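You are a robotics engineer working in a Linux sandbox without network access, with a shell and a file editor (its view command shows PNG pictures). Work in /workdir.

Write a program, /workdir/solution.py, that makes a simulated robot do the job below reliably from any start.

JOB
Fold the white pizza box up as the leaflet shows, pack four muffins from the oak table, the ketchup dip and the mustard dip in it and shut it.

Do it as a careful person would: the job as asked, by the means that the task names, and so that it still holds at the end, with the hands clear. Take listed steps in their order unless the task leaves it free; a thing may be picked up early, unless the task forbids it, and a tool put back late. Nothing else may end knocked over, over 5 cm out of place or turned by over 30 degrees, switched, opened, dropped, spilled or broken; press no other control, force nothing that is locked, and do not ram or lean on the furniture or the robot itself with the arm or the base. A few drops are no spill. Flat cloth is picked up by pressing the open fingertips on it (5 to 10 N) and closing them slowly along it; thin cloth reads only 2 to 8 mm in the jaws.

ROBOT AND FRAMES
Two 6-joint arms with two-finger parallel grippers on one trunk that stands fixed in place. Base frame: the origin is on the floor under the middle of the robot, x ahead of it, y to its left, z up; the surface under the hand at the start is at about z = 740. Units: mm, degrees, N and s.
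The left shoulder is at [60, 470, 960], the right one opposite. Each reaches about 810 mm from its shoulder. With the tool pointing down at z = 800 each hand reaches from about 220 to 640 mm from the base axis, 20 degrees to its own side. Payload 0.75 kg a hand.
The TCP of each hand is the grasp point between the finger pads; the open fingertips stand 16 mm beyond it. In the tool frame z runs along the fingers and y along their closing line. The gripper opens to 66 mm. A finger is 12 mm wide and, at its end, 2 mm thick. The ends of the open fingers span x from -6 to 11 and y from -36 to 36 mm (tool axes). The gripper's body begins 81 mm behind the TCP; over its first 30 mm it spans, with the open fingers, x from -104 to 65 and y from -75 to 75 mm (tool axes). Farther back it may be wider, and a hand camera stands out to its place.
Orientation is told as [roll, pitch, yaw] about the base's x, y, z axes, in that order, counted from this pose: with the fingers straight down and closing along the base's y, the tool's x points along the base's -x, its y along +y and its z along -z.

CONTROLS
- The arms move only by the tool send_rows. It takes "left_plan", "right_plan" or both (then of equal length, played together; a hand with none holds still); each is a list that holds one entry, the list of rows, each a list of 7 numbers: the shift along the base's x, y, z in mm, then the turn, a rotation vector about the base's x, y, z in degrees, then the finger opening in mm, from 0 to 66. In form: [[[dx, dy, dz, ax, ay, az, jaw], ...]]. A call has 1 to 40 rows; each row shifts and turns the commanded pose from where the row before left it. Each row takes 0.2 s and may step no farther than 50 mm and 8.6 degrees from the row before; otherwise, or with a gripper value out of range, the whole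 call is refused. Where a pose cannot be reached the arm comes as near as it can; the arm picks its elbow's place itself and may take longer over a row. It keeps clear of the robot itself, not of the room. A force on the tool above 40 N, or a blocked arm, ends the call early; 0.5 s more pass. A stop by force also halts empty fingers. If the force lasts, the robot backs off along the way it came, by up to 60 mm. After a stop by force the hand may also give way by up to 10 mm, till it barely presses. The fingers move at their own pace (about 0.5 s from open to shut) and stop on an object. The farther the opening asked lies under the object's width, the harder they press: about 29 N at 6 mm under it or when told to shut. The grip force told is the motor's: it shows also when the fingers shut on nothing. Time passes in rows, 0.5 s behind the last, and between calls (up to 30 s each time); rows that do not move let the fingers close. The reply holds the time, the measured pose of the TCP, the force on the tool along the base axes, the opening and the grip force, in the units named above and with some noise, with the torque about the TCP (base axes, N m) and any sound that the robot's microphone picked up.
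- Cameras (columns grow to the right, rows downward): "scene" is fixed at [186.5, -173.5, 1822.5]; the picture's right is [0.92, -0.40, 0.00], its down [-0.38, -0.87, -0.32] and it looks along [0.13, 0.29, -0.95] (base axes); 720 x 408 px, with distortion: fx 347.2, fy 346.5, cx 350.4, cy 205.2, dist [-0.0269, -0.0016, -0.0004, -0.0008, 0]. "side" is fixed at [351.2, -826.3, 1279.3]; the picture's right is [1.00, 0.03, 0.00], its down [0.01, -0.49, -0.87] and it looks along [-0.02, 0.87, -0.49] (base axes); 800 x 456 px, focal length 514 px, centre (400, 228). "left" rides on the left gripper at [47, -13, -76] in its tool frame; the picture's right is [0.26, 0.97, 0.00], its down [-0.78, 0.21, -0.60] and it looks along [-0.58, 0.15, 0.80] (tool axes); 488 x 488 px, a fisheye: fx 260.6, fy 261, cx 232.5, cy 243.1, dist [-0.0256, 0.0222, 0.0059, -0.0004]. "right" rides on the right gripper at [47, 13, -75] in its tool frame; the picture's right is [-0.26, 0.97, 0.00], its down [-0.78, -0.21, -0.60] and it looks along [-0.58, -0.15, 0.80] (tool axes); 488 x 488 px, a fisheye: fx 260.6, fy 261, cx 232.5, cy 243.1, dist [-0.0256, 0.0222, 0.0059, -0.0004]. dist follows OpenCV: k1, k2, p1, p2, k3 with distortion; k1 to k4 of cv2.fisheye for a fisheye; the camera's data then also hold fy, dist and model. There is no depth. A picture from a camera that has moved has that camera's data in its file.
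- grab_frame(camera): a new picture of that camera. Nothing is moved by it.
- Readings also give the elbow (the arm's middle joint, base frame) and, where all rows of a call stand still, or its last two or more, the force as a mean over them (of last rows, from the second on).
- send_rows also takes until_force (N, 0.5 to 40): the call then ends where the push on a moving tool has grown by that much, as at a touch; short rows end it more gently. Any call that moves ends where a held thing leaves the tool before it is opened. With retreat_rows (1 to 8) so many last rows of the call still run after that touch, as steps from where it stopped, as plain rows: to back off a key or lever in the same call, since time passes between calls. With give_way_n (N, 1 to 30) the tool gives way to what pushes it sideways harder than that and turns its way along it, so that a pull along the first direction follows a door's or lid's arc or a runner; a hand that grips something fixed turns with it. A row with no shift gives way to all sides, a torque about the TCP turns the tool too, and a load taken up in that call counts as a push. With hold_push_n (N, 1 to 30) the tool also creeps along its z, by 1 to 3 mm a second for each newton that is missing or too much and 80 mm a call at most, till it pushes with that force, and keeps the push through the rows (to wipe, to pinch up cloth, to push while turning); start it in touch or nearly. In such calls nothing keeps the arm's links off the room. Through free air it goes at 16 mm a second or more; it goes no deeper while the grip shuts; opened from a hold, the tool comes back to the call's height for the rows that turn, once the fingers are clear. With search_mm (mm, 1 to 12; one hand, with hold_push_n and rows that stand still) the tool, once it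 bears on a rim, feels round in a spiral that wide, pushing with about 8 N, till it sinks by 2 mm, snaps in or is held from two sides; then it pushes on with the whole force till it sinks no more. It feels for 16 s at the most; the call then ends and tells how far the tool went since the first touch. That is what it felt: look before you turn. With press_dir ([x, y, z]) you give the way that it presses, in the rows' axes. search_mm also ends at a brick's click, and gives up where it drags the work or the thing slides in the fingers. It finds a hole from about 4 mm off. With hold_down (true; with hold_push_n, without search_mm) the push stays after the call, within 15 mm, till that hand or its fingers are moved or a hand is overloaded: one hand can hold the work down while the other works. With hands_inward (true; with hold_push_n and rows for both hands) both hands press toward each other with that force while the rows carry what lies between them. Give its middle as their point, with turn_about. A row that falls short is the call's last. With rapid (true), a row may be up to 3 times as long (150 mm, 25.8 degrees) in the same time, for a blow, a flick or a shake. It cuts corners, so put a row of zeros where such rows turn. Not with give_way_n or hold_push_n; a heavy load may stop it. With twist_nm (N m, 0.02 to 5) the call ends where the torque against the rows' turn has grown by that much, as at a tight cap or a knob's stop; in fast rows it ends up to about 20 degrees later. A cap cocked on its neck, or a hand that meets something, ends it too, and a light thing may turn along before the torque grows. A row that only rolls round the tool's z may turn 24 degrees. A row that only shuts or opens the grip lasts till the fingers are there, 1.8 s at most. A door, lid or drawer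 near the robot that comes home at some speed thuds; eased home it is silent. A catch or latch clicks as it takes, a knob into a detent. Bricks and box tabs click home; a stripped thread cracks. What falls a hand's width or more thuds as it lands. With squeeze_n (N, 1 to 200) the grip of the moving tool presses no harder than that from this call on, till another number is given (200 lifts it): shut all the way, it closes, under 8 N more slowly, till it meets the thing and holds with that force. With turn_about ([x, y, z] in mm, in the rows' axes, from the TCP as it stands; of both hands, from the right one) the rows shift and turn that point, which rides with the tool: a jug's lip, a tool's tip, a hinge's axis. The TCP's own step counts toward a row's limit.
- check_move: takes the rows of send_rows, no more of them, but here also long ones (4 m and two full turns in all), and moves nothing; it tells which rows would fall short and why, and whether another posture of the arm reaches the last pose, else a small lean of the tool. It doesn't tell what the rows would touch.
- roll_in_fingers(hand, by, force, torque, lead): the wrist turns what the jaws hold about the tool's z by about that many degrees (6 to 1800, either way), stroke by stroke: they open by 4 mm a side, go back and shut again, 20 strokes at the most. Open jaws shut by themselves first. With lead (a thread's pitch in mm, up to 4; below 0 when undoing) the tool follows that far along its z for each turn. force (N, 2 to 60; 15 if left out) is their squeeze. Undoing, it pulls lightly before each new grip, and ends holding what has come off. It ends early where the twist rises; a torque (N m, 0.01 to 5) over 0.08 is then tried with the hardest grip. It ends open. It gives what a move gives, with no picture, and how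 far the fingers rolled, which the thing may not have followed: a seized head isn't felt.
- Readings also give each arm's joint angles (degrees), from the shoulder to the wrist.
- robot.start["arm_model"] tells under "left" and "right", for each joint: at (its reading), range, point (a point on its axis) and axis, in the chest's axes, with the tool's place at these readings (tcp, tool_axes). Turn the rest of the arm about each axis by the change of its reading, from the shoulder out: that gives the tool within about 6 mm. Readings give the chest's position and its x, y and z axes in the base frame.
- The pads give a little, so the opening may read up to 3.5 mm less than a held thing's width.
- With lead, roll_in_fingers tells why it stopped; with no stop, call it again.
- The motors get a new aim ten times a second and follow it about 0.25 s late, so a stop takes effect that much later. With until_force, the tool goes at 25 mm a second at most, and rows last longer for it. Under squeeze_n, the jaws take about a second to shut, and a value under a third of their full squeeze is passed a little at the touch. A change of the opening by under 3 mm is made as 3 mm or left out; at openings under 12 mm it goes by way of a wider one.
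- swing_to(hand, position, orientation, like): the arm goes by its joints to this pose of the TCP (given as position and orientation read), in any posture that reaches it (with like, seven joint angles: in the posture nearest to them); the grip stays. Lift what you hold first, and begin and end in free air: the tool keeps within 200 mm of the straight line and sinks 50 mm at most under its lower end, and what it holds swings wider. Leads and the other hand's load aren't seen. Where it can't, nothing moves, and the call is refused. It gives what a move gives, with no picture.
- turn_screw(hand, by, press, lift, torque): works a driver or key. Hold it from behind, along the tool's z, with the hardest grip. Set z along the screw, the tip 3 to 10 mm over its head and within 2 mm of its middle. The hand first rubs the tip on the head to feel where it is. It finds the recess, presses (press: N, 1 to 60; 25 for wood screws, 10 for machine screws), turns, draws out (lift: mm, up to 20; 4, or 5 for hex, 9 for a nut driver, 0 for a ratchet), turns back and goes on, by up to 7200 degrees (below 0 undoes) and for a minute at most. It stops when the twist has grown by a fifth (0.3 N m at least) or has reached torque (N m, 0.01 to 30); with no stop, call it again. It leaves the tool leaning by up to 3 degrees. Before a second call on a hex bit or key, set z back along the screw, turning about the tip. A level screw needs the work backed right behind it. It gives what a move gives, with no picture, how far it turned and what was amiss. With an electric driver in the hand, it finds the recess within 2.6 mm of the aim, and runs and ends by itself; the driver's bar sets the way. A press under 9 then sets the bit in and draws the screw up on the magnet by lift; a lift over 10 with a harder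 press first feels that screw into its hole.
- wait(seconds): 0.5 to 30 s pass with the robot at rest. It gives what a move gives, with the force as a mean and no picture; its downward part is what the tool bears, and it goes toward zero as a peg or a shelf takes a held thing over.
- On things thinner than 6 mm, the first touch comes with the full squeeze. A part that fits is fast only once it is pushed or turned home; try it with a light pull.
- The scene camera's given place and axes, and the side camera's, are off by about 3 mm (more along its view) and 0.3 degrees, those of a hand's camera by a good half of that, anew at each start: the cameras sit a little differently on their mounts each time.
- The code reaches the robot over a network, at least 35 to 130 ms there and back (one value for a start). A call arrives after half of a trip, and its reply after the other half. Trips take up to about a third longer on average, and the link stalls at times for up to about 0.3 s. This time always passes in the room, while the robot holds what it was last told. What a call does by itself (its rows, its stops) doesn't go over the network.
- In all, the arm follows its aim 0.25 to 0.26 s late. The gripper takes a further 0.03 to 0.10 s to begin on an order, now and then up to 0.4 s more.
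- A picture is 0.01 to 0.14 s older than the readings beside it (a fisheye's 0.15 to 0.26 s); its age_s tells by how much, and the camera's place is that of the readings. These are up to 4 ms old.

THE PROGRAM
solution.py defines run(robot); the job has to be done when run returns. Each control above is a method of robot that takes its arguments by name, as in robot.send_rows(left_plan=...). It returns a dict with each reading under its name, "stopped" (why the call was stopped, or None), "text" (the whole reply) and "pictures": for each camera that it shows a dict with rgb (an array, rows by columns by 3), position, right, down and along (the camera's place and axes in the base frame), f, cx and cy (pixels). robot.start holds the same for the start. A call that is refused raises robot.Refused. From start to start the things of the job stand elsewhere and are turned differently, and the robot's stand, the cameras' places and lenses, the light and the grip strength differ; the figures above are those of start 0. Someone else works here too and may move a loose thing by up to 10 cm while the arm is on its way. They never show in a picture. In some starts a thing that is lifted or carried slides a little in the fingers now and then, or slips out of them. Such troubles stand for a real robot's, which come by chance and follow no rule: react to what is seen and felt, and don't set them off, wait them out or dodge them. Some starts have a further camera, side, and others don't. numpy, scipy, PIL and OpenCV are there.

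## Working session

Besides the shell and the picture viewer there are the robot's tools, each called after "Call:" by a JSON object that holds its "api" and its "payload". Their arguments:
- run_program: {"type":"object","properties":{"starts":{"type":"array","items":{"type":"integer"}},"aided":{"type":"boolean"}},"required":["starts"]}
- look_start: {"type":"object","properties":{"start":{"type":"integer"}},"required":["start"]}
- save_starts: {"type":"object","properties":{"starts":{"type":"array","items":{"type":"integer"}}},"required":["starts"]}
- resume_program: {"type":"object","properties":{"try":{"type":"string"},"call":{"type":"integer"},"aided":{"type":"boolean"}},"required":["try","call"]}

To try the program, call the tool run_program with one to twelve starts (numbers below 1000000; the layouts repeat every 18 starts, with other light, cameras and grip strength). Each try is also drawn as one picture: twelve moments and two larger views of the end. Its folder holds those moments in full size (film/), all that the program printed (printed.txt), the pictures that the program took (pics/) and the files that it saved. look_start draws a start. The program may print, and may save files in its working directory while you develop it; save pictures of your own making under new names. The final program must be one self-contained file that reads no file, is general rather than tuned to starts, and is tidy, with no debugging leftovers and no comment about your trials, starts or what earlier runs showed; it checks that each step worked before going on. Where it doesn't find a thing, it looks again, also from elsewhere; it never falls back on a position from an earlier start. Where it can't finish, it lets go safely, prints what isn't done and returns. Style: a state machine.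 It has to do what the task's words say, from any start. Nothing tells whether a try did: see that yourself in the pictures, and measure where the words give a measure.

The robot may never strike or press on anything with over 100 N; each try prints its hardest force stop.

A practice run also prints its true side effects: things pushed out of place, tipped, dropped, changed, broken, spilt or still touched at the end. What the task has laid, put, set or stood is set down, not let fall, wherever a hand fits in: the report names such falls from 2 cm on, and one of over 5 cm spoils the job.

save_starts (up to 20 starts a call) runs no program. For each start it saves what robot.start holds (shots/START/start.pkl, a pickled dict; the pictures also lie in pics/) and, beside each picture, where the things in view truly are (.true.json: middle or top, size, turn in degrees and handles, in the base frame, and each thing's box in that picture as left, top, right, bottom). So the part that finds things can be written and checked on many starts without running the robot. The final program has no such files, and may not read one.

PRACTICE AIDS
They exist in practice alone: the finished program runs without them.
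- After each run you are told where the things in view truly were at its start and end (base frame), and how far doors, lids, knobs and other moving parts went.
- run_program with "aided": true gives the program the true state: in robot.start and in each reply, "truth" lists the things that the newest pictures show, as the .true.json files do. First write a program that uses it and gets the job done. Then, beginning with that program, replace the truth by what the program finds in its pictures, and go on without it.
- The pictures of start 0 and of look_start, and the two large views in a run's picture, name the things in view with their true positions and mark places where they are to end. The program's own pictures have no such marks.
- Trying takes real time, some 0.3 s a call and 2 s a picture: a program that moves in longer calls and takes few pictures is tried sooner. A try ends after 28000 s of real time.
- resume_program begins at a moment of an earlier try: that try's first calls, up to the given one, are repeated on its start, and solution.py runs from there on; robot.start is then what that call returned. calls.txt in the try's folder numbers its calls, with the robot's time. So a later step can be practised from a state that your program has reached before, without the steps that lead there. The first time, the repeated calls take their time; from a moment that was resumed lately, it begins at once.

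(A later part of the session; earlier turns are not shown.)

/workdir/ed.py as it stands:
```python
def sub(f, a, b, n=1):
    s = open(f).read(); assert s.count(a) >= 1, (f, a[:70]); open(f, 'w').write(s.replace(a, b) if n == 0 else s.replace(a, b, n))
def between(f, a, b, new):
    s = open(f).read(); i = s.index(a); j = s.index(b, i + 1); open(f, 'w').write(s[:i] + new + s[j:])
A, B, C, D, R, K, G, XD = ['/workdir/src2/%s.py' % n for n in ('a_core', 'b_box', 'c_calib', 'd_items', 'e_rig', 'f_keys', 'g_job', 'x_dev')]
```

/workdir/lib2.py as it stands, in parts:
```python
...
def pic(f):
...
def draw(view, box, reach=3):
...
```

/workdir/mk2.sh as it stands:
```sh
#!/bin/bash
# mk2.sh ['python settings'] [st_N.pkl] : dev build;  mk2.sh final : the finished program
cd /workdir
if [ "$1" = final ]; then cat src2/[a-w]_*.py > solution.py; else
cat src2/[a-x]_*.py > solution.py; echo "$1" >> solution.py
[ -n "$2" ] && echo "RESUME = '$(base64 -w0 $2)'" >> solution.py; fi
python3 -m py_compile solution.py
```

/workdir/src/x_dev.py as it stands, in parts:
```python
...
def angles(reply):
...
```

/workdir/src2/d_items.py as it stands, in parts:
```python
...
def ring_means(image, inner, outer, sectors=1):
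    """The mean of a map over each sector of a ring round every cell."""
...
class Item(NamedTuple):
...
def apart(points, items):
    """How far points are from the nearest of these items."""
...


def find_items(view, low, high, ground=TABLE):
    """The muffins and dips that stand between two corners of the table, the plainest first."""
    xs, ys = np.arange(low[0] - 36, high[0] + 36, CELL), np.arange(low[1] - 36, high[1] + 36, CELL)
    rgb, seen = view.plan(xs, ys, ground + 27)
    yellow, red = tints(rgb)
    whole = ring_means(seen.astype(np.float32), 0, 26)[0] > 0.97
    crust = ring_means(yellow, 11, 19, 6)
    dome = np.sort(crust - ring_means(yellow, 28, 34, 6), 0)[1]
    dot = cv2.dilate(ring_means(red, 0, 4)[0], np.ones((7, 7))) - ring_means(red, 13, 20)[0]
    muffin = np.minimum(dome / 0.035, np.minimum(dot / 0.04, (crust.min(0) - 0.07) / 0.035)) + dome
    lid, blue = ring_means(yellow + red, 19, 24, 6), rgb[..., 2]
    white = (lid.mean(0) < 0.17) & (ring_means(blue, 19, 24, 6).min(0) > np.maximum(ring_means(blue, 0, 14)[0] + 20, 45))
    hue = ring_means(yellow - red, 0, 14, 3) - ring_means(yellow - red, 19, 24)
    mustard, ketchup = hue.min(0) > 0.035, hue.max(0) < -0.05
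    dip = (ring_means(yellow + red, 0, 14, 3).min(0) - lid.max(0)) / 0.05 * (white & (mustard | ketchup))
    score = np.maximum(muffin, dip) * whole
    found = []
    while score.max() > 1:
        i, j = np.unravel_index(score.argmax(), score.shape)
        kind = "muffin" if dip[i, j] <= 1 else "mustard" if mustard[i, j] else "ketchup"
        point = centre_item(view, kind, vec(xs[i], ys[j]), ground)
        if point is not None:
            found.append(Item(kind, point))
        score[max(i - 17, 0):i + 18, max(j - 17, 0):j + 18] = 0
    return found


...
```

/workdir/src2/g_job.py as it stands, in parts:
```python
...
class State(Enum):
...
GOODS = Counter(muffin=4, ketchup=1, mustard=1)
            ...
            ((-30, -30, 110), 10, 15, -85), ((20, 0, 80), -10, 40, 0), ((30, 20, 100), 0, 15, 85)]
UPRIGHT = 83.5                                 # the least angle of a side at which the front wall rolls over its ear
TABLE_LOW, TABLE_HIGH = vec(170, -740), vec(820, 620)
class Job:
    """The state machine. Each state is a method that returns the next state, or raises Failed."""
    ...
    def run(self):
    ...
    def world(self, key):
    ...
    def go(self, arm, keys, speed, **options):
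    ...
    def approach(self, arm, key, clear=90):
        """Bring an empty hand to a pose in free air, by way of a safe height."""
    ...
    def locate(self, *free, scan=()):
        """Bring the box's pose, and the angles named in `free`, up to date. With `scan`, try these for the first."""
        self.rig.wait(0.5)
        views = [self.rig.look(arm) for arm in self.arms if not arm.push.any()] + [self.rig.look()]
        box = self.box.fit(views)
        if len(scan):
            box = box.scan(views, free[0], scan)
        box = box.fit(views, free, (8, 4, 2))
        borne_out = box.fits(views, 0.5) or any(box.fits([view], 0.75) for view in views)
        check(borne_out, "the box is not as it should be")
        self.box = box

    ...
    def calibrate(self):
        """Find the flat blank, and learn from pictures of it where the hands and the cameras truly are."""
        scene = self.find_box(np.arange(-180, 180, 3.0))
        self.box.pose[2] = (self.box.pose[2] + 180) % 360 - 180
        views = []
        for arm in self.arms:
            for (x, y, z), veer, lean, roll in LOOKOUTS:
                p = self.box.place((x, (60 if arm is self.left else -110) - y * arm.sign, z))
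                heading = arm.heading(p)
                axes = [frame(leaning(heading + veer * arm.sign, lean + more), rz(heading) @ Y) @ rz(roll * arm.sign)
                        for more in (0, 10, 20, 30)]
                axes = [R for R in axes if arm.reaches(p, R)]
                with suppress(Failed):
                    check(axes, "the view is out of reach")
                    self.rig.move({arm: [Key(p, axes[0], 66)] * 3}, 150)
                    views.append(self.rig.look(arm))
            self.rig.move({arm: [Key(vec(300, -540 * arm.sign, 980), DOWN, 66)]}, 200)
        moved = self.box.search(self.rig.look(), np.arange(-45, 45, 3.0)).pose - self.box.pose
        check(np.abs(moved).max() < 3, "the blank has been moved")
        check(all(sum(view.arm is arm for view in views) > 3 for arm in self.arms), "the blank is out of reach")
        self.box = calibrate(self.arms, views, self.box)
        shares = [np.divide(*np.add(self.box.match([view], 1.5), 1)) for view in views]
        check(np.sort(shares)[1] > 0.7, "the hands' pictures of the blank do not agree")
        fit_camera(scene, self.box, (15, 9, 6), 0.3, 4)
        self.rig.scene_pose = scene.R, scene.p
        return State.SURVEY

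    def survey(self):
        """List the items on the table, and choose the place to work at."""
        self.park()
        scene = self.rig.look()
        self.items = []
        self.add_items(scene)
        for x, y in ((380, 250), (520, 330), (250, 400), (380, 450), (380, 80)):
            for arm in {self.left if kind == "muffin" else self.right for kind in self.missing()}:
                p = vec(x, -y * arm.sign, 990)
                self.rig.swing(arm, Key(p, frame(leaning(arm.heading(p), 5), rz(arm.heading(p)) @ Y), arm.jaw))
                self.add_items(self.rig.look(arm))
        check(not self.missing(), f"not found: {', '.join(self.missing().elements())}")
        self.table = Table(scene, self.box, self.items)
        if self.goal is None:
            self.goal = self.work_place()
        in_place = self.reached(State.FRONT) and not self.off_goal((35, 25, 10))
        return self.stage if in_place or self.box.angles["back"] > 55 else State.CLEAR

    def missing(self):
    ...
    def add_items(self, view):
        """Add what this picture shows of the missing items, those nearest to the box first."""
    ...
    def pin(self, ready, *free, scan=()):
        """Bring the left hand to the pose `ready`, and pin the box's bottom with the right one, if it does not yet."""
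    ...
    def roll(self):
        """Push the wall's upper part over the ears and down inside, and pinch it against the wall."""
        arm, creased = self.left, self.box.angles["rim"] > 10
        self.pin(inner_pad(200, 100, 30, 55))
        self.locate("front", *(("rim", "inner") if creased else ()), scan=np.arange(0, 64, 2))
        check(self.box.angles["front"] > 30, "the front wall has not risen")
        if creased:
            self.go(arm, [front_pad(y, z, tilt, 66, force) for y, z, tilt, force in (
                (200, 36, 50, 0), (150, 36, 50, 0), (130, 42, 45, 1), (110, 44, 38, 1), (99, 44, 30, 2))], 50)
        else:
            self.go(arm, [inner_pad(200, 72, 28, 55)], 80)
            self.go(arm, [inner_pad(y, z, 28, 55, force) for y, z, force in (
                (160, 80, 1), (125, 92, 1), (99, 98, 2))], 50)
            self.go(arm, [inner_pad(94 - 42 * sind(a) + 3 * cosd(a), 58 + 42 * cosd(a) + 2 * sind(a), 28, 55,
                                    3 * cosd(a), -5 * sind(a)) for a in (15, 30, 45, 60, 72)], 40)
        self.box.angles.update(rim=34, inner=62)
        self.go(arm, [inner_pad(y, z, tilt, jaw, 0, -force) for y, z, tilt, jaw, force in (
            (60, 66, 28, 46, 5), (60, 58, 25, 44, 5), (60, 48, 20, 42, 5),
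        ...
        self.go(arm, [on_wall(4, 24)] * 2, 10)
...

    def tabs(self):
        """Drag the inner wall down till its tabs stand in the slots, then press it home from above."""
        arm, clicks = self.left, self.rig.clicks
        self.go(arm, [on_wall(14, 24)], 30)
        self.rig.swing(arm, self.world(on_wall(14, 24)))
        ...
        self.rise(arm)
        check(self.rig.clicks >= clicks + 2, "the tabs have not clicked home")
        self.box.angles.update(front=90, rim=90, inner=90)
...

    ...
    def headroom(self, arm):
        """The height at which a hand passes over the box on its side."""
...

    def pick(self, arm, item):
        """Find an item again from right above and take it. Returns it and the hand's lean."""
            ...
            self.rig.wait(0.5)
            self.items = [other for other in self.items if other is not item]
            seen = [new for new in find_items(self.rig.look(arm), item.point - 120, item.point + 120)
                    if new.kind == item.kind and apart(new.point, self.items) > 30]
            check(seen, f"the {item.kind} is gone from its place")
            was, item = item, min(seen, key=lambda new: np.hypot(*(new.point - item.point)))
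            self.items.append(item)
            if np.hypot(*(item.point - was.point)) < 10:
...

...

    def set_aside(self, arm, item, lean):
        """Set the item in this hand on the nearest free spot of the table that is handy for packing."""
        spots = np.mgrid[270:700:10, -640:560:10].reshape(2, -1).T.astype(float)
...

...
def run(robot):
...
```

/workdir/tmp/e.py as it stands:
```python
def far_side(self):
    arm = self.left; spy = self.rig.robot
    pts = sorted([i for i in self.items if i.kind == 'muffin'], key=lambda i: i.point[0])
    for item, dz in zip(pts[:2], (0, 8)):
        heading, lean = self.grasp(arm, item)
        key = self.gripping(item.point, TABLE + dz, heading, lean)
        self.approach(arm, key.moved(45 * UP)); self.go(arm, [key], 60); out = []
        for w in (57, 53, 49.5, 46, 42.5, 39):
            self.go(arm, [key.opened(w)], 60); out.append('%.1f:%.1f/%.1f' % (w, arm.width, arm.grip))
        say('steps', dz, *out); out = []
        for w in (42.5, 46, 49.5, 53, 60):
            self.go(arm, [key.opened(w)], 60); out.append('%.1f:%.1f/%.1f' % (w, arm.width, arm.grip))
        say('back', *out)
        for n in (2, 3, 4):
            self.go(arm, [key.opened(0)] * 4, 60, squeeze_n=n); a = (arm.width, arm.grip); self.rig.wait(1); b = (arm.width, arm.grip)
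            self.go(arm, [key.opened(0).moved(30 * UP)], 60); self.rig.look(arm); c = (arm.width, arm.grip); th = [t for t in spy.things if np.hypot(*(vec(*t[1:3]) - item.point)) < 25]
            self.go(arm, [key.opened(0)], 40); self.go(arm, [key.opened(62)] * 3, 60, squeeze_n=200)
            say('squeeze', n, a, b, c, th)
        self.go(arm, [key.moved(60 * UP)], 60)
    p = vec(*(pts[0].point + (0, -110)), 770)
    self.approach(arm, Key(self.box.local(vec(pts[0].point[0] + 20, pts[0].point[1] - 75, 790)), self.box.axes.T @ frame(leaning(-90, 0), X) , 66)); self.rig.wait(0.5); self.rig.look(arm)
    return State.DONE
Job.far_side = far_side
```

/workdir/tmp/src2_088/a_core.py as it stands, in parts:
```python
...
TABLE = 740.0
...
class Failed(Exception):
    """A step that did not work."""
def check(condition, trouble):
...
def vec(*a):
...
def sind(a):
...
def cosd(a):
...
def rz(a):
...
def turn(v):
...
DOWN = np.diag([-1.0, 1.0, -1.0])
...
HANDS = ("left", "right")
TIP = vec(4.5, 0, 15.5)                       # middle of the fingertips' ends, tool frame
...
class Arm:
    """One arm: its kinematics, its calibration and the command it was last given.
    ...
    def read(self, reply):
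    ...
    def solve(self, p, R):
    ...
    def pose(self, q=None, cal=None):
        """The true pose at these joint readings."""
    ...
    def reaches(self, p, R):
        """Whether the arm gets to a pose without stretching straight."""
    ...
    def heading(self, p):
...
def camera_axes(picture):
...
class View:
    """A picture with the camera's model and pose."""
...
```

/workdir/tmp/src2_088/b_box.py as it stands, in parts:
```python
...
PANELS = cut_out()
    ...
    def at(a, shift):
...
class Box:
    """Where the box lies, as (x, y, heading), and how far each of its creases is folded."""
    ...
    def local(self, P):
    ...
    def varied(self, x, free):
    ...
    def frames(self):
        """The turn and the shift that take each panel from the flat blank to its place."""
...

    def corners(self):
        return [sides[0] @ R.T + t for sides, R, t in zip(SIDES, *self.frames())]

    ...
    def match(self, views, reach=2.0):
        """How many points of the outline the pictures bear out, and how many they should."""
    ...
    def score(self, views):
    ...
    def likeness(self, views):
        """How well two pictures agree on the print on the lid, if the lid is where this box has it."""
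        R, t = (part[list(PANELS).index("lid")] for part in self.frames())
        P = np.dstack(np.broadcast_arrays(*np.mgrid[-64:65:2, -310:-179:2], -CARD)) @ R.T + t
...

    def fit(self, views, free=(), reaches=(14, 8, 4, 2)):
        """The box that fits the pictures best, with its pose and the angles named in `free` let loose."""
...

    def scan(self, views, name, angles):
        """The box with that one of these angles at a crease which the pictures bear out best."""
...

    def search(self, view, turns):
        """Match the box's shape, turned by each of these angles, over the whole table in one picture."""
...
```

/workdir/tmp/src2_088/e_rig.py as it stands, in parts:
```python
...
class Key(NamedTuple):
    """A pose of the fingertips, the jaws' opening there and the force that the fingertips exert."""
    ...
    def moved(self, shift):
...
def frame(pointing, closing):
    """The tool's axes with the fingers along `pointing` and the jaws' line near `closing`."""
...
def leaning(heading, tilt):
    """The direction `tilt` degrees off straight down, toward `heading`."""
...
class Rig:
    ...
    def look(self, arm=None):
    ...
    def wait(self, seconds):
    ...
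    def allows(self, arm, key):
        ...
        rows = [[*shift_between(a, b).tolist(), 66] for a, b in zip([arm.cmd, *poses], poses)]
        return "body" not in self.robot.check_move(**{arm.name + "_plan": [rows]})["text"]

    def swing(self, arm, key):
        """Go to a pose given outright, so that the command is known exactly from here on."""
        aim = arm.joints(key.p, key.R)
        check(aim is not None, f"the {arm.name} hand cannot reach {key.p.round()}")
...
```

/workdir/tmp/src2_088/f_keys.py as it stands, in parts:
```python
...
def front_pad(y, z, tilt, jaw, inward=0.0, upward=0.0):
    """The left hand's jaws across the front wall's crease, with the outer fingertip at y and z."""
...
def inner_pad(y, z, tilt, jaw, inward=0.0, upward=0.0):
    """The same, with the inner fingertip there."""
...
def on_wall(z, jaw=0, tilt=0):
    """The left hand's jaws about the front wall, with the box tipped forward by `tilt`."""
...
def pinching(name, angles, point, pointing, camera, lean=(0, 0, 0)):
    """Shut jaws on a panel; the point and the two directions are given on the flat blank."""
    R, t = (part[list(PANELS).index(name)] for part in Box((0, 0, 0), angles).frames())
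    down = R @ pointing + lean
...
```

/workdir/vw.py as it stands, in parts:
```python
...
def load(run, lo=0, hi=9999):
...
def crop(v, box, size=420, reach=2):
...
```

View /workdir/tmp/m.png

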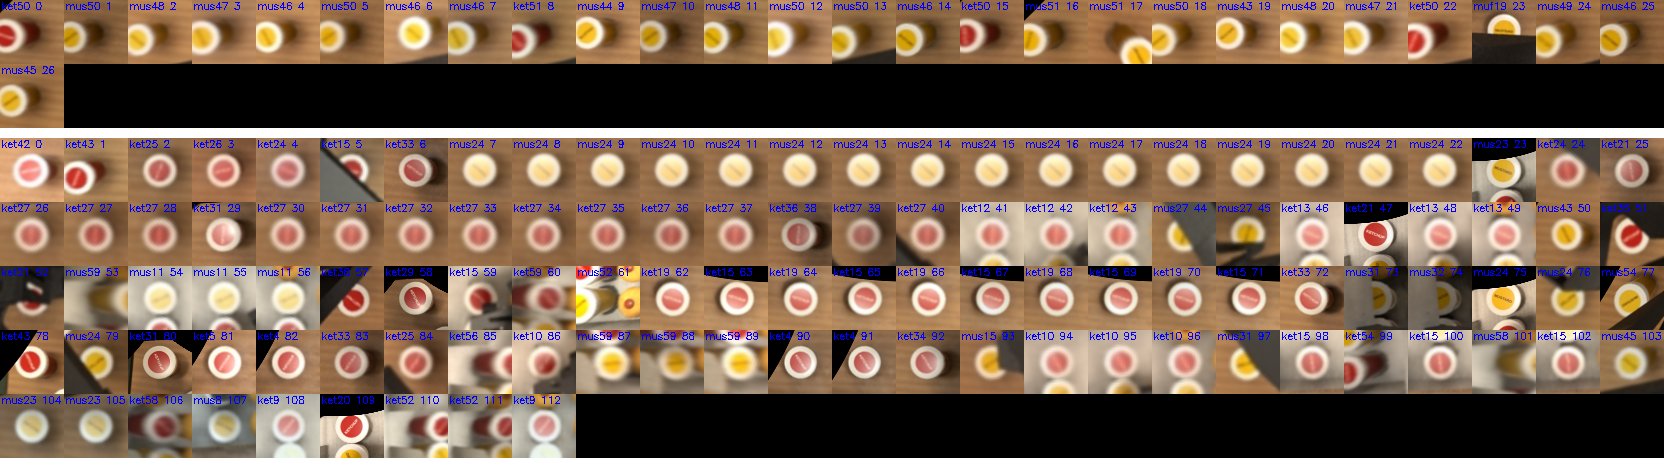

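```bash
cd /workdir && cat > tmp/dbg2.py <<'EOF'
exec(open('/workdir/vw.py').read())
d='runs/089_start180133'
st=pickle.load(open(d+'/st_229.pkl','rb'))
arms={}
for a in st[2]:
    arm=Arm.__new__(Arm); arm.__dict__.update(a); arms[arm.name]=arm
def view(f):
    name=f.split('_')[-1][:-4]; p=pic(f)
    if name=='scene':
        v=View(p); v.R,v.p=st[1]['scene_pose']; return v
    arm=arms[name]; R=camera_axes(p)@arm.mount_R.T; arm.q=arm.solve(np.array(p['position'])-R@arm.mount_p,R); arm.width=54.4 if name=='left' else 0
    return View(p,arm)
P='runs/088_start180133/pics/'; ims=[]
for fs in (['256_left','257_right','258_scene'],['262_left','263_scene'],['321_left','322_right','323_scene'],['327_left','328_scene'],['346_left','347_right','348_scene']):
    vs=[view(P+f+'.png') for f in fs]
    b0=Box(st[0]['box'][0],{**st[0]['box'][1],'rim':34,'inner':62}).search(vs[-1],np.arange(-9,10,3.)).fit(vs)
    print(fs,b0.pose,[b0.match([v]) for v in vs])
    for ang in (dict(rim=0,inner=0),dict(rim=34,inner=62)):
        b=Box(b0.pose,{**b0.angles,**ang})
        print('  ',ang,[int(Box(b.pose,{**b.angles,'front':a}).score(vs)) for a in range(16,64,2)])
        b=b.scan(vs,'front',np.arange(0,64,2)).fit(vs,('front','rim','inner'),(8,4,2))
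        print('     ->',b.pose,[round(float(b.angles[k]),1) for k in ('front','rim','inner')],[b.match([v]) for v in vs], int(b.score(vs)))
        if len(fs)==2: ims+= [cv2.resize(draw(vs[0],b),None,fx=.5,fy=.5,interpolation=cv2.INTER_AREA)[:,:488], crop(vs[1],b)[:488,:488]]
cv2.imwrite('tmp/m.png',np.vstack([np.hstack(ims[:4]),np.hstack(ims[4:])]))
EOF
python3 tmp/dbg2.py | sed 's/np.int64//g'
```

```text
['256_left', '257_right', '258_scene'] [400.6 -11.1  -0.5] [(64, (65)), (54, (122)), (375, (430))]
   {'rim': 0, 'inner': 0} [176, 178, 180, 185, 193, 195, 195, 200, 204, 209, 213, 220, 228, 235, 245, 250, 255, 299, 339, 338, 335, 303, 287, 257]
     -> [400.3 -11.1  -0.4] [46.7, 7.7, 8.9] [(64, (91)), (109, (117)), (433, (445))] 348
   {'rim': 34, 'inner': 62} [195, 212, 220, 200, 212, 230, 242, 246, 247, 249, 250, 252, 255, 257, 252, 239, 231, 223, 222, 218, 197, 223, 218, 216]
     -> [400.6 -11.   -0.5] [43.5, 33.5, 61.8] [(64, (65)), (56, (123)), (374, (430))] 253
['262_left', '263_scene'] [400.9 -11.5  -0.5] [(45, (71)), (362, (415))]
   {'rim': 0, 'inner': 0} [166, 167, 169, 174, 182, 183, 184, 185, 189, 191, 193, 198, 205, 211, 214, 210, 206, 224, 253, 253, 255, 255, 248, 212]
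     -> [401.  -11.5  -0.5] [54.6, 1.3, 1.4] [(45, (95)), (420, (428))] 255
   {'rim': 34, 'inner': 62} [157, 172, 180, 165, 165, 169, 195, 199, 216, 196, 199, 205, 210, 212, 206, 207, 199, 197, 195, 194, 196, 196, 195, 197]
     -> [400.8 -11.5  -0.5] [38.1, 35.4, 63.6] [(42, (84)), (365, (417))] 206
['321_left', '322_right', '323_scene'] [398.8   9.1   0.4] [(63, (64)), (41, (121)), (361, (417))]
   {'rim': 0, 'inner': 0} [122, 125, 124, 127, 127, 125, 128, 130, 135, 132, 138, 144, 153, 158, 161, 151, 166, 167, 169, 168, 170, 166, 169, 171]
     -> [399.    9.9   0.4] [60.7, -0.1, -0.1] [(75, (102)), (45, (110)), (303, (423))] 170
   {'rim': 34, 'inner': 62} [228, 247, 181, 145, 145, 179, 194, 208, 216, 220, 221, 224, 229, 230, 230, 234, 230, 230, 236, 231, 214, 193, 185, 186]
     -> [398.9  10.    0.4] [17.2, 38.1, 65.8] [(63, (156)), (47, (117)), (300, (415))] 135
['327_left', '328_scene'] [394.1   8.6   1.3] [(37, (75)), (372, (419))]
   {'rim': 0, 'inner': 0} [154, 154, 155, 156, 157, 157, 159, 159, 160, 160, 162, 167, 172, 176, 170, 125, 172, 173, 174, 172, 175, 174, 172, 173]
     -> [394.2   9.6   1.3] [41.5, 0.0, 0.0] [(38, (53)), (327, (434))] 170
   {'rim': 34, 'inner': 62} [234, 249, 185, 152, 154, 169, 184, 185, 220, 199, 200, 205, 204, 211, 204, 220, 222, 222, 222, 219, 204, 180, 176, 177]
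     -> [394.    9.2   1.3] [18.9, 37.4, 63.4] [(38, (152)), (340, (415))] 151
['346_left', '347_right', '348_scene'] [399.2   4.1   0.5] [(63, (65)), (61, (139)), (360, (415))]
   {'rim': 0, 'inner': 0} [138, 142, 141, 139, 138, 136, 138, 144, 150, 152, 156, 161, 166, 172, 178, 140, 192, 193, 193, 190, 189, 188, 189, 194]
     -> [399.2   4.7   0.5] [60.7, 0.2, 0.1] [(79, (102)), (58, (131)), (307, (423))] 191
   {'rim': 34, 'inner': 62} [257, 257, 204, 187, 198, 210, 220, 226, 236, 235, 237, 238, 241, 242, 243, 248, 253, 253, 262, 260, 227, 216, 210, 211]
     -> [399.1   4.7   0.5] [48.3, 33.3, 67.7] [(90, (138)), (66, (124)), (361, (409))] 256
```

View /workdir/tmp/m.png

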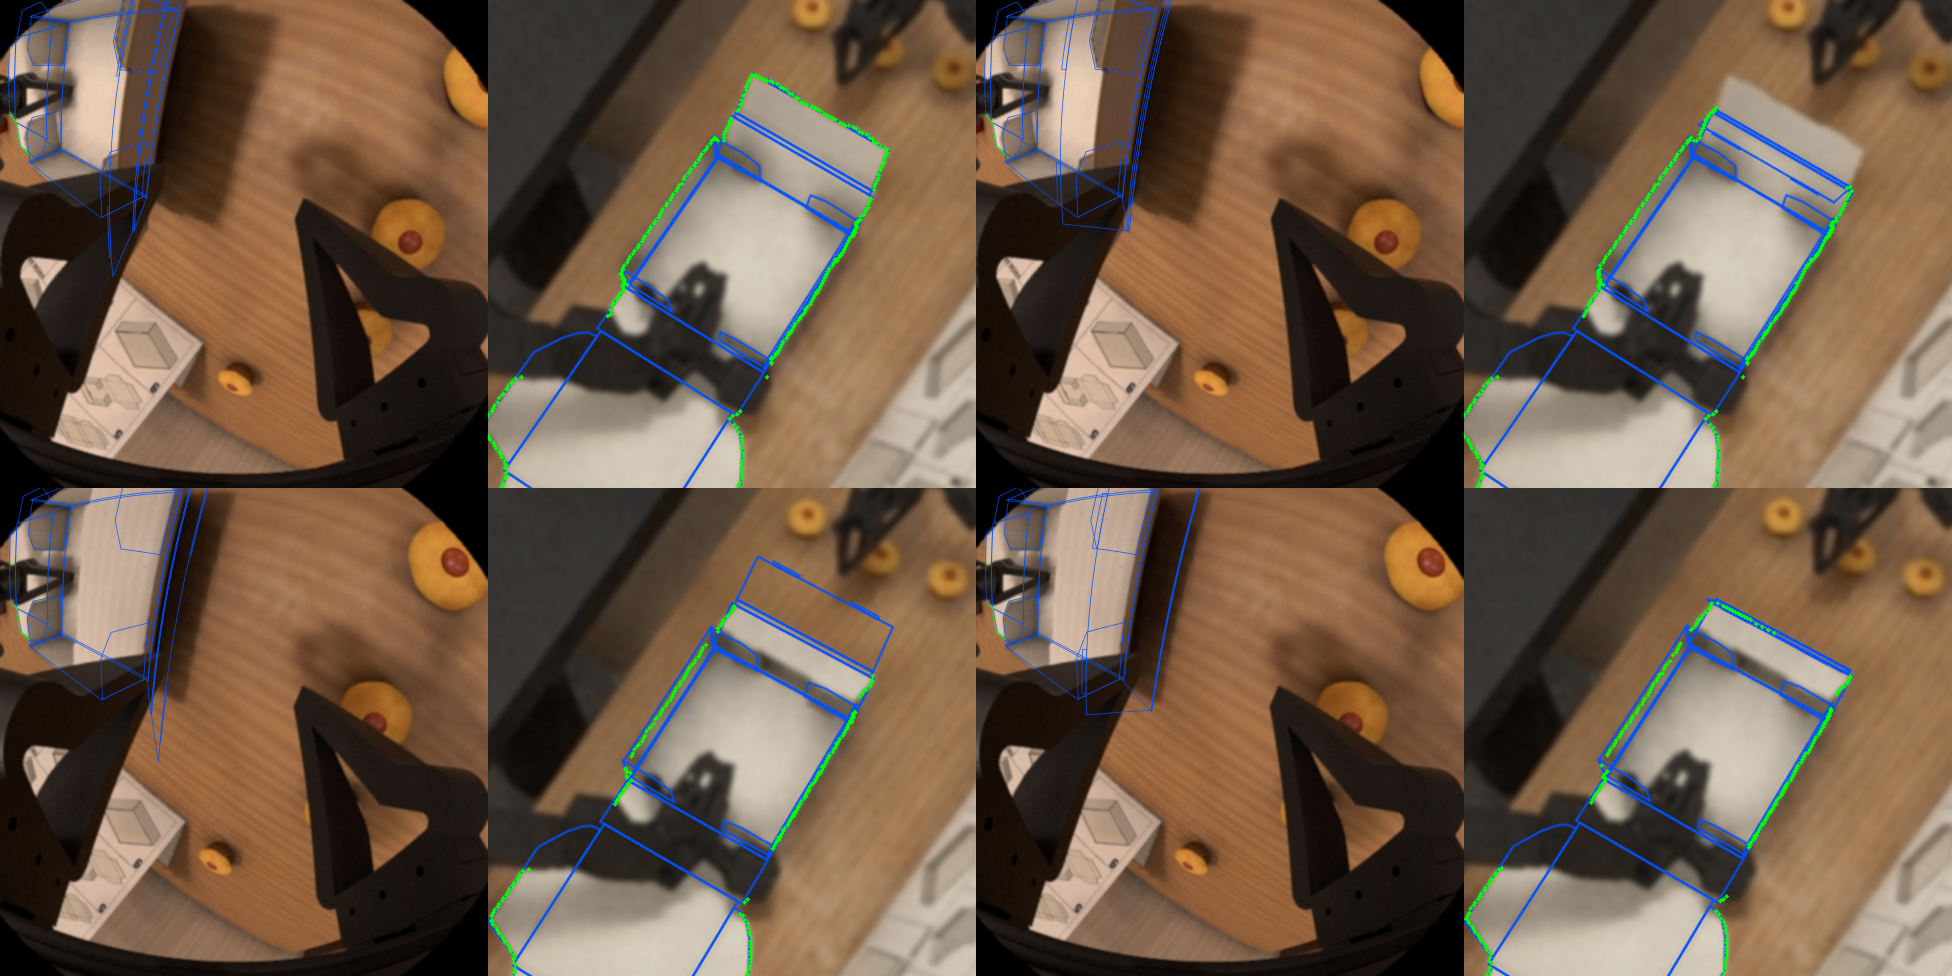

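```bash
cd /workdir && python3 - <<'EOF'
from ed import *
# -- box helpers
sub(B, '''    def corners(self):''', '''    def frame_of(self, name):
        return tuple(part[list(PANELS).index(name)] for part in self.frames())

    def corners(self):''')
sub(B, '''R, t = (part[list(PANELS).index("lid")] for part in self.frames())''', '''R, t = self.frame_of("lid")''')
sub(K, '''R, t = (part[list(PANELS).index(name)] for part in Box((0, 0, 0), angles).frames())''', '''R, t = Box((0, 0, 0), angles).frame_of(name)''')
between(B, '    def scan(self', '    def search(', '''    def scan(self, views, names, trials):
        """The box with that one of these trial angles at the first creases named which the pictures bear out best."""
        boxes = [Box(self.pose, {**self.angles, **dict(zip(names, np.atleast_1d(trial)))}) for trial in trials]
        return max(boxes, key=lambda box: box.score(views))

''')
sub(G, 'box = box.scan(views, free[0], scan)', 'box = box.scan(views, free, scan)')
sub(G, '''"""Bring the box's pose, and the angles named in `free`, up to date. With `scan`, try these for the first."""''',
       '''"""Bring the box's pose, and the angles named in `free`, up to date. With `scan`, try these angles first."""''')
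# -- roll
between(G, '        arm, creased = self.left', '        self.box.angles.update(rim=34', '''        arm = self.left
        straight, creased = [(a, 0, 0) for a in range(0, 64, 2)], [(a, 34, 66) for a in range(38, 58, 2)]
        self.pin(inner_pad(200, 100, 30, 55))
        self.locate("front", "rim", "inner", scan=straight + creased + [(90, 90, 90)])
        if self.box.angles["front"] > 75:
            self.approach(arm, on_wall(90, 24))
            return State.TABS
        check(self.box.angles["front"] > 30, "the front wall has not risen")
        self.rig.clicks = 0
        if self.box.angles["inner"] > 40:
            self.go(arm, [front_pad(y, z, tilt, 66, force) for y, z, tilt, force in (
                (200, 36, 50, 0), (150, 36, 50, 0), (130, 42, 45, 1), (110, 44, 38, 1), (99, 44, 30, 2))], 50)
        else:
            R, t = self.box.frame_of("inner")
            _, out, up = self.box.local(R @ (0, 215.9, 0) + t)
            self.go(arm, [inner_pad(out + 15, up - 17, 28, 40)], 80)
            self.go(arm, [inner_pad(y, z, 28, jaw, force) for y, z, jaw, force in (
                (out - 8, up - 17, 40, 1), (155, 78, 50, 1), (125, 92, 55, 1), (99, 98, 55, 2))], 50)
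            self.go(arm, [inner_pad(94 - 42 * sind(a) + 3 * cosd(a), 58 + 42 * cosd(a) + 2 * sind(a), 28, 55,
                                    3 * cosd(a), -5 * sind(a)) for a in (15, 30, 45, 60, 72)], 40)
''')
sub(G, '        self.box.angles.update(rim=34, inner=62)\n', '        self.box.angles.update(front=48, rim=34, inner=66)\n')
sub(G, 'arm, clicks = self.left, self.rig.clicks\n', 'arm = self.left\n')
sub(G, 'check(self.rig.clicks >= clicks + 2,', 'check(self.rig.clicks >= 2,')
# -- looking for items
sub(G, '''    def pick(self, arm, item):''', '''    def spot(self, arm, kind, point, reach, ground=TABLE):
        """Find an item near a point, if need be from higher up and from either side, out of a lamp's glare."""
        here = self.here(arm)
        high, aside = here.at(self.headroom(arm) + 50), 70 * here.R[:, 1]
        for way in ([], [high], [high, high.moved(aside)], [high, high.moved(-aside)]):
            if all(arm.reaches(*self.world(key)[:2]) for key in way):
                self.go(arm, way, 100)
                self.rig.wait(0.5)
                found = find_items(self.rig.look(arm), point - reach, point + reach, ground)
                self.go(arm, [here, *way][-2::-1], 100)
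                found = [new for new in found if new.kind == kind and apart(new.point, self.items) > 30]
                if apart(point, found) < reach:
                    return min(found, key=lambda new: apart(point, [new]))
        raise Failed(f"the {kind} is not where it should be")

    def pick(self, arm, item):''')
between(G, '''            self.rig.wait(0.5)
            self.items = [other for other in self.items if other is not item]''', '            self.items.append(item)', '''            self.items = [other for other in self.items if other is not item]
            was, item = item, self.spot(arm, item.kind, item.point, 120)
''')
between(G, '''        self.rig.wait(0.5)
        aim = self.world(key).p[:2]''', '\n    def set_aside', '''        return self.spot(arm, item.kind, self.world(key).p[:2], 20, ground).point
''')
between(G, '        for x, y in ((380, 250)', '        check(not self.missing()', '''        for x, y in SURVEY_POINTS + self.failures[State.SURVEY] * vec(20, 25):
            for arm in {self.left if kind == "muffin" else self.right for kind in self.missing()}:
                p = vec(x, -y * arm.sign, 990)
                with suppress(Failed):
                    self.rig.swing(arm, Key(p, frame(leaning(arm.heading(p), 5), rz(arm.heading(p)) @ Y), arm.jaw))
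                    self.add_items(self.rig.look(arm))
''')
sub(G, 'UPRIGHT = 83.5', 'SURVEY_POINTS = np.array([(380, 250), (520, 330), (250, 400), (380, 450), (380, 80), (260, 250)])\nUPRIGHT = 83.5')
EOF
grep -n "\.scan(" src2/*.py; grep -n "def pick" -A24 src2/g_job.py; awk 'length>120' src2/[a-g]*.py; grep -h -B3 "heard" runs/0[6-8]*/log.txt | grep -E "==|heard" | awk '{print $1,$2,$3,$4,$5}' | sed 's/[0-9]\+//g' | sort | uniq -c
```

```text
src2/g_job.py:132:            box = box.scan(views, free, scan)
580:    def pick(self, arm, item):
581-        """Find an item again from right above and take it. Returns it and the hand's lean."""
582-        clear = self.headroom(arm)
583-        for _ in range(4):
584-            heading, lean = self.grasp(arm, item)
585-            self.approach(arm, self.gripping(item.point, TABLE, heading, lean).moved(45 * UP), clear)
586-            self.items = [other for other in self.items if other is not item]
587-            was, item = item, self.spot(arm, item.kind, item.point, 120)
588-            self.items.append(item)
589-            if np.hypot(*(item.point - was.point)) < 10:
590-                break
591-            clear = 50
592-        key = self.gripping(item.point, TABLE, heading, lean)
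593-        self.go(arm, [key.moved(40 * UP), key], 60)
594-        self.go(arm, [key.opened(0)] * 4, 60, squeeze_n=SQUEEZE[item.kind])
595-        check(30 < arm.width < 54, f"the fingers missed the {item.kind}")
596-        self.items.pop()
597-        return item, lean
598-
599-    def put(self, arm, item, way, key, ground):
600-        """Carry an item along these keys, set it down and see that it stands there. Returns where."""
601-        self.go(arm, [k.opened(0) for k in (*way, key.at(45))], 120, carrying=True)
602-        self.go(arm, [key.opened(0)] * 2, 40, carrying=True)
603-        self.go(arm, [key.opened(57)] * 3, 40, squeeze_n=200)
604-        self.go(arm, [key.opened(57).at(70), key.at(80), key.at(80)], 80)
    white = (lid.mean(0) < 0.17) & (ring_means(blue, 19, 24, 6).min(0) > np.maximum(ring_means(blue, 0, 14)[0] + 20, 45))
      2 == RECOVER call  t
      3 == ROLL call  t
      2 == SURVEY call  t
      4 == TABS call  t
     38 >>  heard: click, click
      2 >>  heard: thud 
      1 >>  heard: thud, thud
```

```bash
cd /workdir && python3 - <<'EOF'
from ed import *
sub(G, 'self.pin(inner_pad(200, 100, 30, 55))', 'self.pin(inner_pad(200, 100, 30, 40))')
sub(D, '''    lid, blue = ring_means(yellow + red, 19, 24, 6), rgb[..., 2]
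    white = (lid.mean(0) < 0.17) & (ring_means(blue, 19, 24, 6).min(0) > np.maximum(ring_means(blue, 0, 14)[0] + 20, 45))
''', '''    lid, light = ring_means(yellow + red, 19, 24, 6), ring_means(rgb[..., 2], 19, 24, 6).min(0)
    white = (lid.mean(0) < 0.17) & (light > 45) & (light > ring_means(rgb[..., 2], 0, 14)[0] + 20)
''')
EOF
cat mock2.py; cat smoke.py
```

```text
"""Dry run of the job with ideal arms: reach and clearances.  python3 mock2.py [x ...]"""
exec(open('/workdir/lib2.py').read())
from scipy.spatial import cKDTree
m = open('/workdir/mock.py').read(); exec(m[m.index('def boxpts'):m.index('class Mock')])
def dry(x, start=4, dy=0, dth=0, items=None, pose=None, first='FAR_SIDE', quiet=False):
    st = pickle.load(open(f'/workdir/shots/{start}/start.pkl', 'rb'))
    class Robot:
        class Refused(Exception): pass
    r = Robot(); r.start = st; job = Job(r); rig = job.rig; seen = set(); stats = dict(n=0, t=0)
    job.goal = vec(x, 10, 0); job.edge = 230; job.box = Box(pose if pose is not None else job.goal + (0, dy, dth))
    job.items = items or [Item('muffin', vec(*p)) for p in ((606, 378), (495, 370), (330, 407), (416, 418))] + [Item('ketchup', vec(380, -469)), Item('mustard', vec(643, -231))]
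    class T:
        def room(s, xy): return np.minimum(np.minimum(480 - xy[:, 1], xy[:, 1] + 590), 600 - xy[:, 0])
    job.table = T()
    def where():
        f = sys._getframe(); out = []
        while f:
            if f.f_code.co_name in Job.__dict__ and f.f_code.co_name not in ('go', 'go_both'): out.append('%s:%d' % (f.f_code.co_name, f.f_lineno))
            f = f.f_back
        return ' '.join(out[::-1])
    def play(aims, **o):
        worst = dict(hands=999, table=999, platform=999); Q = []; stats['n'] += 1
        for k in range(len(next(iter(aims.values())))):
            C = []; stats['t'] += 0.2
            for a in rig.arms:
                if a in aims: a.row(*aims[a][k]); a.q = a.aim; a.width = a.jaw; Q.append(a.aim)
                p, R = a.pose(a.aim); H = hand(a.jaw, a.sign); P = H @ R.T + p; C.append(P)
                worst['table'] = min(worst['table'], P[H[:, 2] < -20, 2].min() - 740)
                worst['platform'] = min(worst['platform'], np.hypot(np.maximum(P[:, 0] - 172, 0), np.maximum(P[:, 2] - 830, 0)).min())
            if k % 2 == 0: worst['hands'] = min(worst['hands'], cKDTree(C[0][::3]).query(C[1][::3])[0].min())
        bad = {k: round(v) for k, v in worst.items() if v < dict(hands=25, table=5, platform=15)[k]}; Q = np.array(Q)
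        if Q[:, 4].min() < 12 or Q[:, 4].max() > 118: bad['j5'] = (round(Q[:, 4].min()), round(Q[:, 4].max()))
        if Q[:, 2].min() < 30: bad['j3'] = round(Q[:, 2].min())
        if np.abs(Q[:, 5]).max() > 163: bad['j6'] = round(np.abs(Q[:, 5]).max())
        if 'approach' not in where() and len(aims) == 1 and np.ptp(Q[:, 5]) > 175: bad['spin'] = round(np.ptp(Q[:, 5]))
        if bad and not quiet: print('  ', where(), bad)
    def swing(arm, key):
        aim = arm.joints(key.p, key.R); globals()['check'](aim is not None, 'cannot reach swing'); arm.restart(aim); arm.q = aim
    def chk(c, t):
        if not c and 'reach' in t: print('   FAIL', where(), t); raise Failed(t)
    globals()['check'] = chk; rig.play = play; rig.swing = swing; rig.wait = lambda s: stats.update(t=stats['t'] + s); rig.look = lambda a=None: None; rig.allows = lambda a, k: a.reaches(k.p, k.R)
    job.locate = lambda *a, **k: None; job.is_shut = lambda: True
    pick = job.pick
    def picking(arm, item): globals()['find_items'] = lambda *a: [Item(item.kind, item.point.copy())]; return pick(arm, item)
    put = job.put
    def putting(arm, item, way, key, ground): globals()['find_items'] = lambda *a: [Item(item.kind, job.world(key).p[:2])]; return put(arm, item, way, key, ground)
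    job.put = putting; job.pick = picking; job.park(); state = State[first]
    if first == 'FAR_SIDE': job.align()  if not job.off_goal((4, 10, 2)) else None
    try:
        while state is not State.DONE and not (first != 'FAR_SIDE' and state is State.FAR_SIDE):
            if state in WORK: job.stage = state
            state = getattr(job, state.name.lower())()
    except Failed: pass
    print(x, dy, dth, state.name, stats['n'], round(stats['t']))
    return job
if __name__ == '__main__':
    for x in sys.argv[1:] or ['392']: dry(float(x))
"""Runs solution.py against a stub that replays run 022's pictures: catches plain bugs."""
import pickle, os, glob, json, cv2, numpy as np
from scipy.spatial.transform import Rotation
os.makedirs('/workdir/tmp/mock', exist_ok=True); src = open('/workdir/solution.py').read(); os.chdir('/workdir/tmp/mock')
G = {}; exec(compile(src, 'solution.py', 'exec'), G)
st = pickle.load(open('/workdir/shots/4/start.pkl', 'rb')); truth = json.load(open('/workdir/shots/4/pics/000_scene.true.json'))['things']
def pic(f):
    d = json.load(open(f[:-4] + '.json')); d['rgb'] = cv2.imread(f)[..., ::-1]; return d
class Stub:
    class Refused(Exception): pass
    start = st
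    def __init__(s):
        s.r = dict(st, truth=truth); s.k = dict(left=0, right=0); s.pose = {}; s.arm = {n: G['Arm'](n, st) for n in ('left', 'right')}
        for n in s.arm: s.pose[n] = (np.array(st[n + '_position']), s.arm[n].read_R)
    def reply(s):
        for n, (p, R) in s.pose.items():
            q = s.arm[n].solve(p + R @ G['TIP'], R)
            if q is not None: s.r.update({n + '_position': p, n + '_orientation': Rotation.from_matrix(R @ G['DOWN']).as_euler('xyz', degrees=True), n + '_joint angles': np.insert(q, 2, 0)})
        s.r['text'] = ''; return dict(s.r)
    def send_rows(s, **k):
        json.dumps(k)
        for n in s.pose:
            for row in k.get(n + '_plan', [[]])[0]:
                p, R = s.pose[n]; s.pose[n] = (p + row[:3], G['turn'](row[3:6]) @ R); s.r[n + '_width'] = row[6]
        return s.reply()
    def swing_to(s, hand, position, orientation, like):
        s.pose[hand] = (np.array(position), Rotation.from_euler('xyz', orientation, degrees=True).as_matrix() @ G['DOWN']); return s.reply()
    def wait(s, seconds): return s.reply()
    def check_move(s, **k): json.dumps(k); return dict(text="")
    def grab_frame(s, camera):
        fs = sorted(glob.glob(f'/workdir/runs/022_start4/pics/*_{camera}.png'))[1:]
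        if camera != 'scene': s.k[camera] += 1; fs = [fs[min(s.k[camera] - 1, len(fs) - 1)]]
        return dict(s.reply(), pictures={camera: pic(fs[0])})
G['run'](Stub())
if os.path.exists('log.txt'): os.system("grep -v '^ [0-9]* L' log.txt | head -${N:-12} | cut -c1-170; grep -A30 CRASH log.txt | cut -c1-170")
```

```bash
cd /workdir && cat > fuzz.py <<'EOF'
"""Random failures through the whole state machine: only Failed may come up.  python3 fuzz.py first count"""
exec(open('/workdir/lib2.py').read())
import traceback, random, io, contextlib
cv2.setNumThreads(1)
st = pickle.load(open('/workdir/shots/4/start.pkl', 'rb'))
class Stub:
    class Refused(Exception): pass
    start = st
    def __init__(s):
        s.r = dict(st); s.pose = {}; s.arm = {n: Arm(n, st) for n in HANDS}; s.n = 0
        for n in s.arm: s.pose[n] = (np.array(st[n + '_position']), s.arm[n].read_R)
    def reply(s, stop=None):
        s.n += 1
        for n, (p, R) in s.pose.items():
            q = s.arm[n].solve(p + R @ TIP, R)
            if q is not None: s.r.update({n + '_position': p, n + '_orientation': Rotation.from_matrix(R @ DOWN).as_euler('xyz', degrees=True), n + '_joint angles': np.insert(q, 2, 0)})
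        s.r['text'] = 'heard: click'; s.r['stopped'] = stop; return dict(s.r)
    def send_rows(s, **k):
        json.dumps(k); rows = max(len(k.get(n + '_plan', [[]])[0]) for n in HANDS); assert 0 < rows <= 40
        if random.random() < P / 6: raise s.Refused('refused')
        stop = random.choice(['force above 40 N in row %d', 'the held thing left the tool in row %d']) if random.random() < P / 2 else None
        upto = random.randint(1, rows) if stop else rows
        for n in s.pose:
            for row in k.get(n + '_plan', [[]])[0][:upto]:
                assert np.linalg.norm(row[:3]) <= 50 and np.linalg.norm(row[3:6]) <= 8.6 and 0 <= row[6] <= 66, row
                p, R = s.pose[n]; s.pose[n] = (p + row[:3], turn(row[3:6]) @ R); s.r[n + '_width'] = row[6] or random.choice([0, 3, 8, 45])
        return s.reply(stop and stop % upto)
    def swing_to(s, **k):
        json.dumps(k)
        if random.random() < P / 6: raise s.Refused('refused')
        s.pose[k['hand']] = (np.array(k['position']), Rotation.from_euler('xyz', k['orientation'], degrees=True).as_matrix() @ DOWN); return s.reply()
    def wait(s, seconds): return s.reply()
    def check_move(s, **k):
        json.dumps(k)
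        if random.random() < P / 6: raise s.Refused('refused')
        return dict(text='')
    def grab_frame(s, camera): return dict(s.reply(), pictures={camera: st['pictures'][camera]})
real_check = check; RealView = View; scene = View(st['pictures']['scene']); blank = Box((400, 0, 0)).search(scene, np.arange(-180, 180, 3.0)); goods = find_items(scene, TABLE_LOW, TABLE_HIGH)
print(blank.pose, goods)
def check(c, t):
    c = bool(c)
    if 'cannot reach' in t or 'row' in t or 'refused' in t or 'out of reach' in t: return real_check(c, t)
    real_check(random.random() > P, t)
class View:
    def __new__(c, picture, arm=None): v = RealView.__new__(RealView); v.__dict__.update(scene.__dict__); v.arm = arm; return v
Box.fit = lambda b, views, free=(), reaches=(): b.varied(np.r_[b.pose, [b.angles[n] for n in free]] + np.random.randn(3 + len(free)) * 0.4, free)
Box.score = lambda b, views: np.float64(random.random() * (random.random() < 0.3) - 0.002 * sum(abs(b.angles[k] - job.box.angles[k]) for k in PANELS) * sure)
Box.match = lambda b, views, reach=2: (400, np.int64(420)); Box.likeness = lambda b, v: np.float64(random.random())
Box.search = lambda b, view, turns: Box(blank.pose if len(turns) > 100 else b.pose + np.random.randn(3) * random.choice([0.2, 0.2, 5]), b.angles)
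calibrate = lambda arms, views, box: box; fit_camera = lambda *a: None
def find_items(view, low, high, ground=TABLE):
    if random.random() < 0.3: return []
    if low is TABLE_LOW: return [Item(k, p.copy()) for k, p in [('muffin', vec(*p)) for p in ((606, 378), (495, 370), (330, 407), (416, 218))] + [('ketchup', vec(380, -469)), ('mustard', vec(600, -331))] if random.random() < 0.9]
    return [Item(k, (low + high) / 2 + np.random.randn(2) * 4) for k in GOODS]
first, count = map(int, sys.argv[1:3]); ends = Counter()
for seed in range(first, first + count):
    random.seed(seed); np.random.seed(seed); P = random.choice([0.01, 0.02, 0.04]); sure = random.choice([3, 50, 500]); job = Job(Stub()); out = io.StringIO()
    try:
        with contextlib.redirect_stdout(out): job.run()
        ends[out.getvalue()[:75].strip()] += 1
    except Exception: ends['CRASH ' + ' | '.join(l.strip() for l in traceback.format_exc().split('\n')[-8:] if '^' not in l and '~' not in l)[:400]] += 1
for k, v in ends.most_common(): print(v, k)
EOF
(timeout 550 python3 fuzz.py 0 25 > tmp/f1.txt 2>&1 &  timeout 550 python3 fuzz.py 100 25 > tmp/f2.txt 2>&1; wait); cut -c1-420 tmp/f1.txt tmp/f2.txt
```

```text
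[400.1 112.3  -4.8] [Item(kind='mustard', point=array([ 643.4, -231.3])), Item(kind='ketchup', point=array([ 382. , -470.1])), Item(kind='muffin', point=array([329.2, 402. ])), Item(kind='muffin', point=array([603.3, 375.4])), Item(kind='muffin', point=array([497. , 367.8]))]
21 The box is folded, packed and shut.
1 Could not fold in the lid's wings: the right hand cannot reach [ 269. -353.
1 Could not fold in the lid's wings: the right hand cannot reach [ 505. -290.
1 CRASH File "<string>", line 1531, in pick | File "<string>", line 1504, in grasp | File "<string>", line 800, in allows | File "/workdir/fuzz.py", line 35, in check_move | if random.random() < P / 6: raise s.Refused('refused') | Stub.Refused: refused | 
1 Could not fold in the lid's wings: force above 40 N in row 3. Not done: fol
[400.1 112.3  -4.8] [Item(kind='mustard', point=array([ 643.4, -231.3])), Item(kind='ketchup', point=array([ 382. , -470.1])), Item(kind='muffin', point=array([329.2, 402. ])), Item(kind='muffin', point=array([603.3, 375.4])), Item(kind='muffin', point=array([497. , 367.8]))]
22 The box is folded, packed and shut.
2 CRASH File "<string>", line 1531, in pick | File "<string>", line 1504, in grasp | File "<string>", line 800, in allows | File "/workdir/fuzz.py", line 35, in check_move | if random.random() < P / 6: raise s.Refused('refused') | Stub.Refused: refused | 
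1 Could not fold in the lid's wings: the right hand cannot reach [ 505. -286.
```

```bash
cd /workdir && python3 - <<'EOF'
from ed import *
sub(R, '''        return "body" not in self.robot.check_move(**{arm.name + "_plan": [rows]})["text"]
''', '''        try:
            return "body" not in self.robot.check_move(**{arm.name + "_plan": [rows]})["text"]
        except self.robot.Refused:
            return False
''')
EOF
./mk2.sh 'VERBOSE=("ROLL","TABS"); UNTIL="WINGS"
_tabs = Job.tabs
def tabs(self):
    n = self.failures[State.TABS]
    if n == 0: raise Failed("injected before tabs")
    out = _tabs(self)
    if n == 1: raise Failed("injected after tabs")
    return out
Job.tabs = tabs' runs/089_start180133/st_229.pkl; sed -n 200,204p runs/089_start180133/calls.txt; grep -c . runs/089_start180133/calls.txt; ls runs/089_start180133/*.pkl
```

```text
200 412.8 s send_rows
201 421.1 s send_rows
202 441.7 s wait
203 446.5 s send_rows
204 451.6 s send_rows
256
runs/089_start180133/st_0.pkl
runs/089_start180133/st_104.pkl
runs/089_start180133/st_113.pkl
runs/089_start180133/st_116.pkl
runs/089_start180133/st_136.pkl
runs/089_start180133/st_160.pkl
runs/089_start180133/st_186.pkl
runs/089_start180133/st_212.pkl
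runs/089_start180133/st_229.pkl
runs/089_start180133/st_240.pkl
runs/089_start180133/st_256.pkl
runs/089_start180133/st_30.pkl
runs/089_start180133/st_34.pkl
runs/089_start180133/st_66.pkl
runs/089_start180133/st_90.pkl
runs/089_start180133/views.pkl
```

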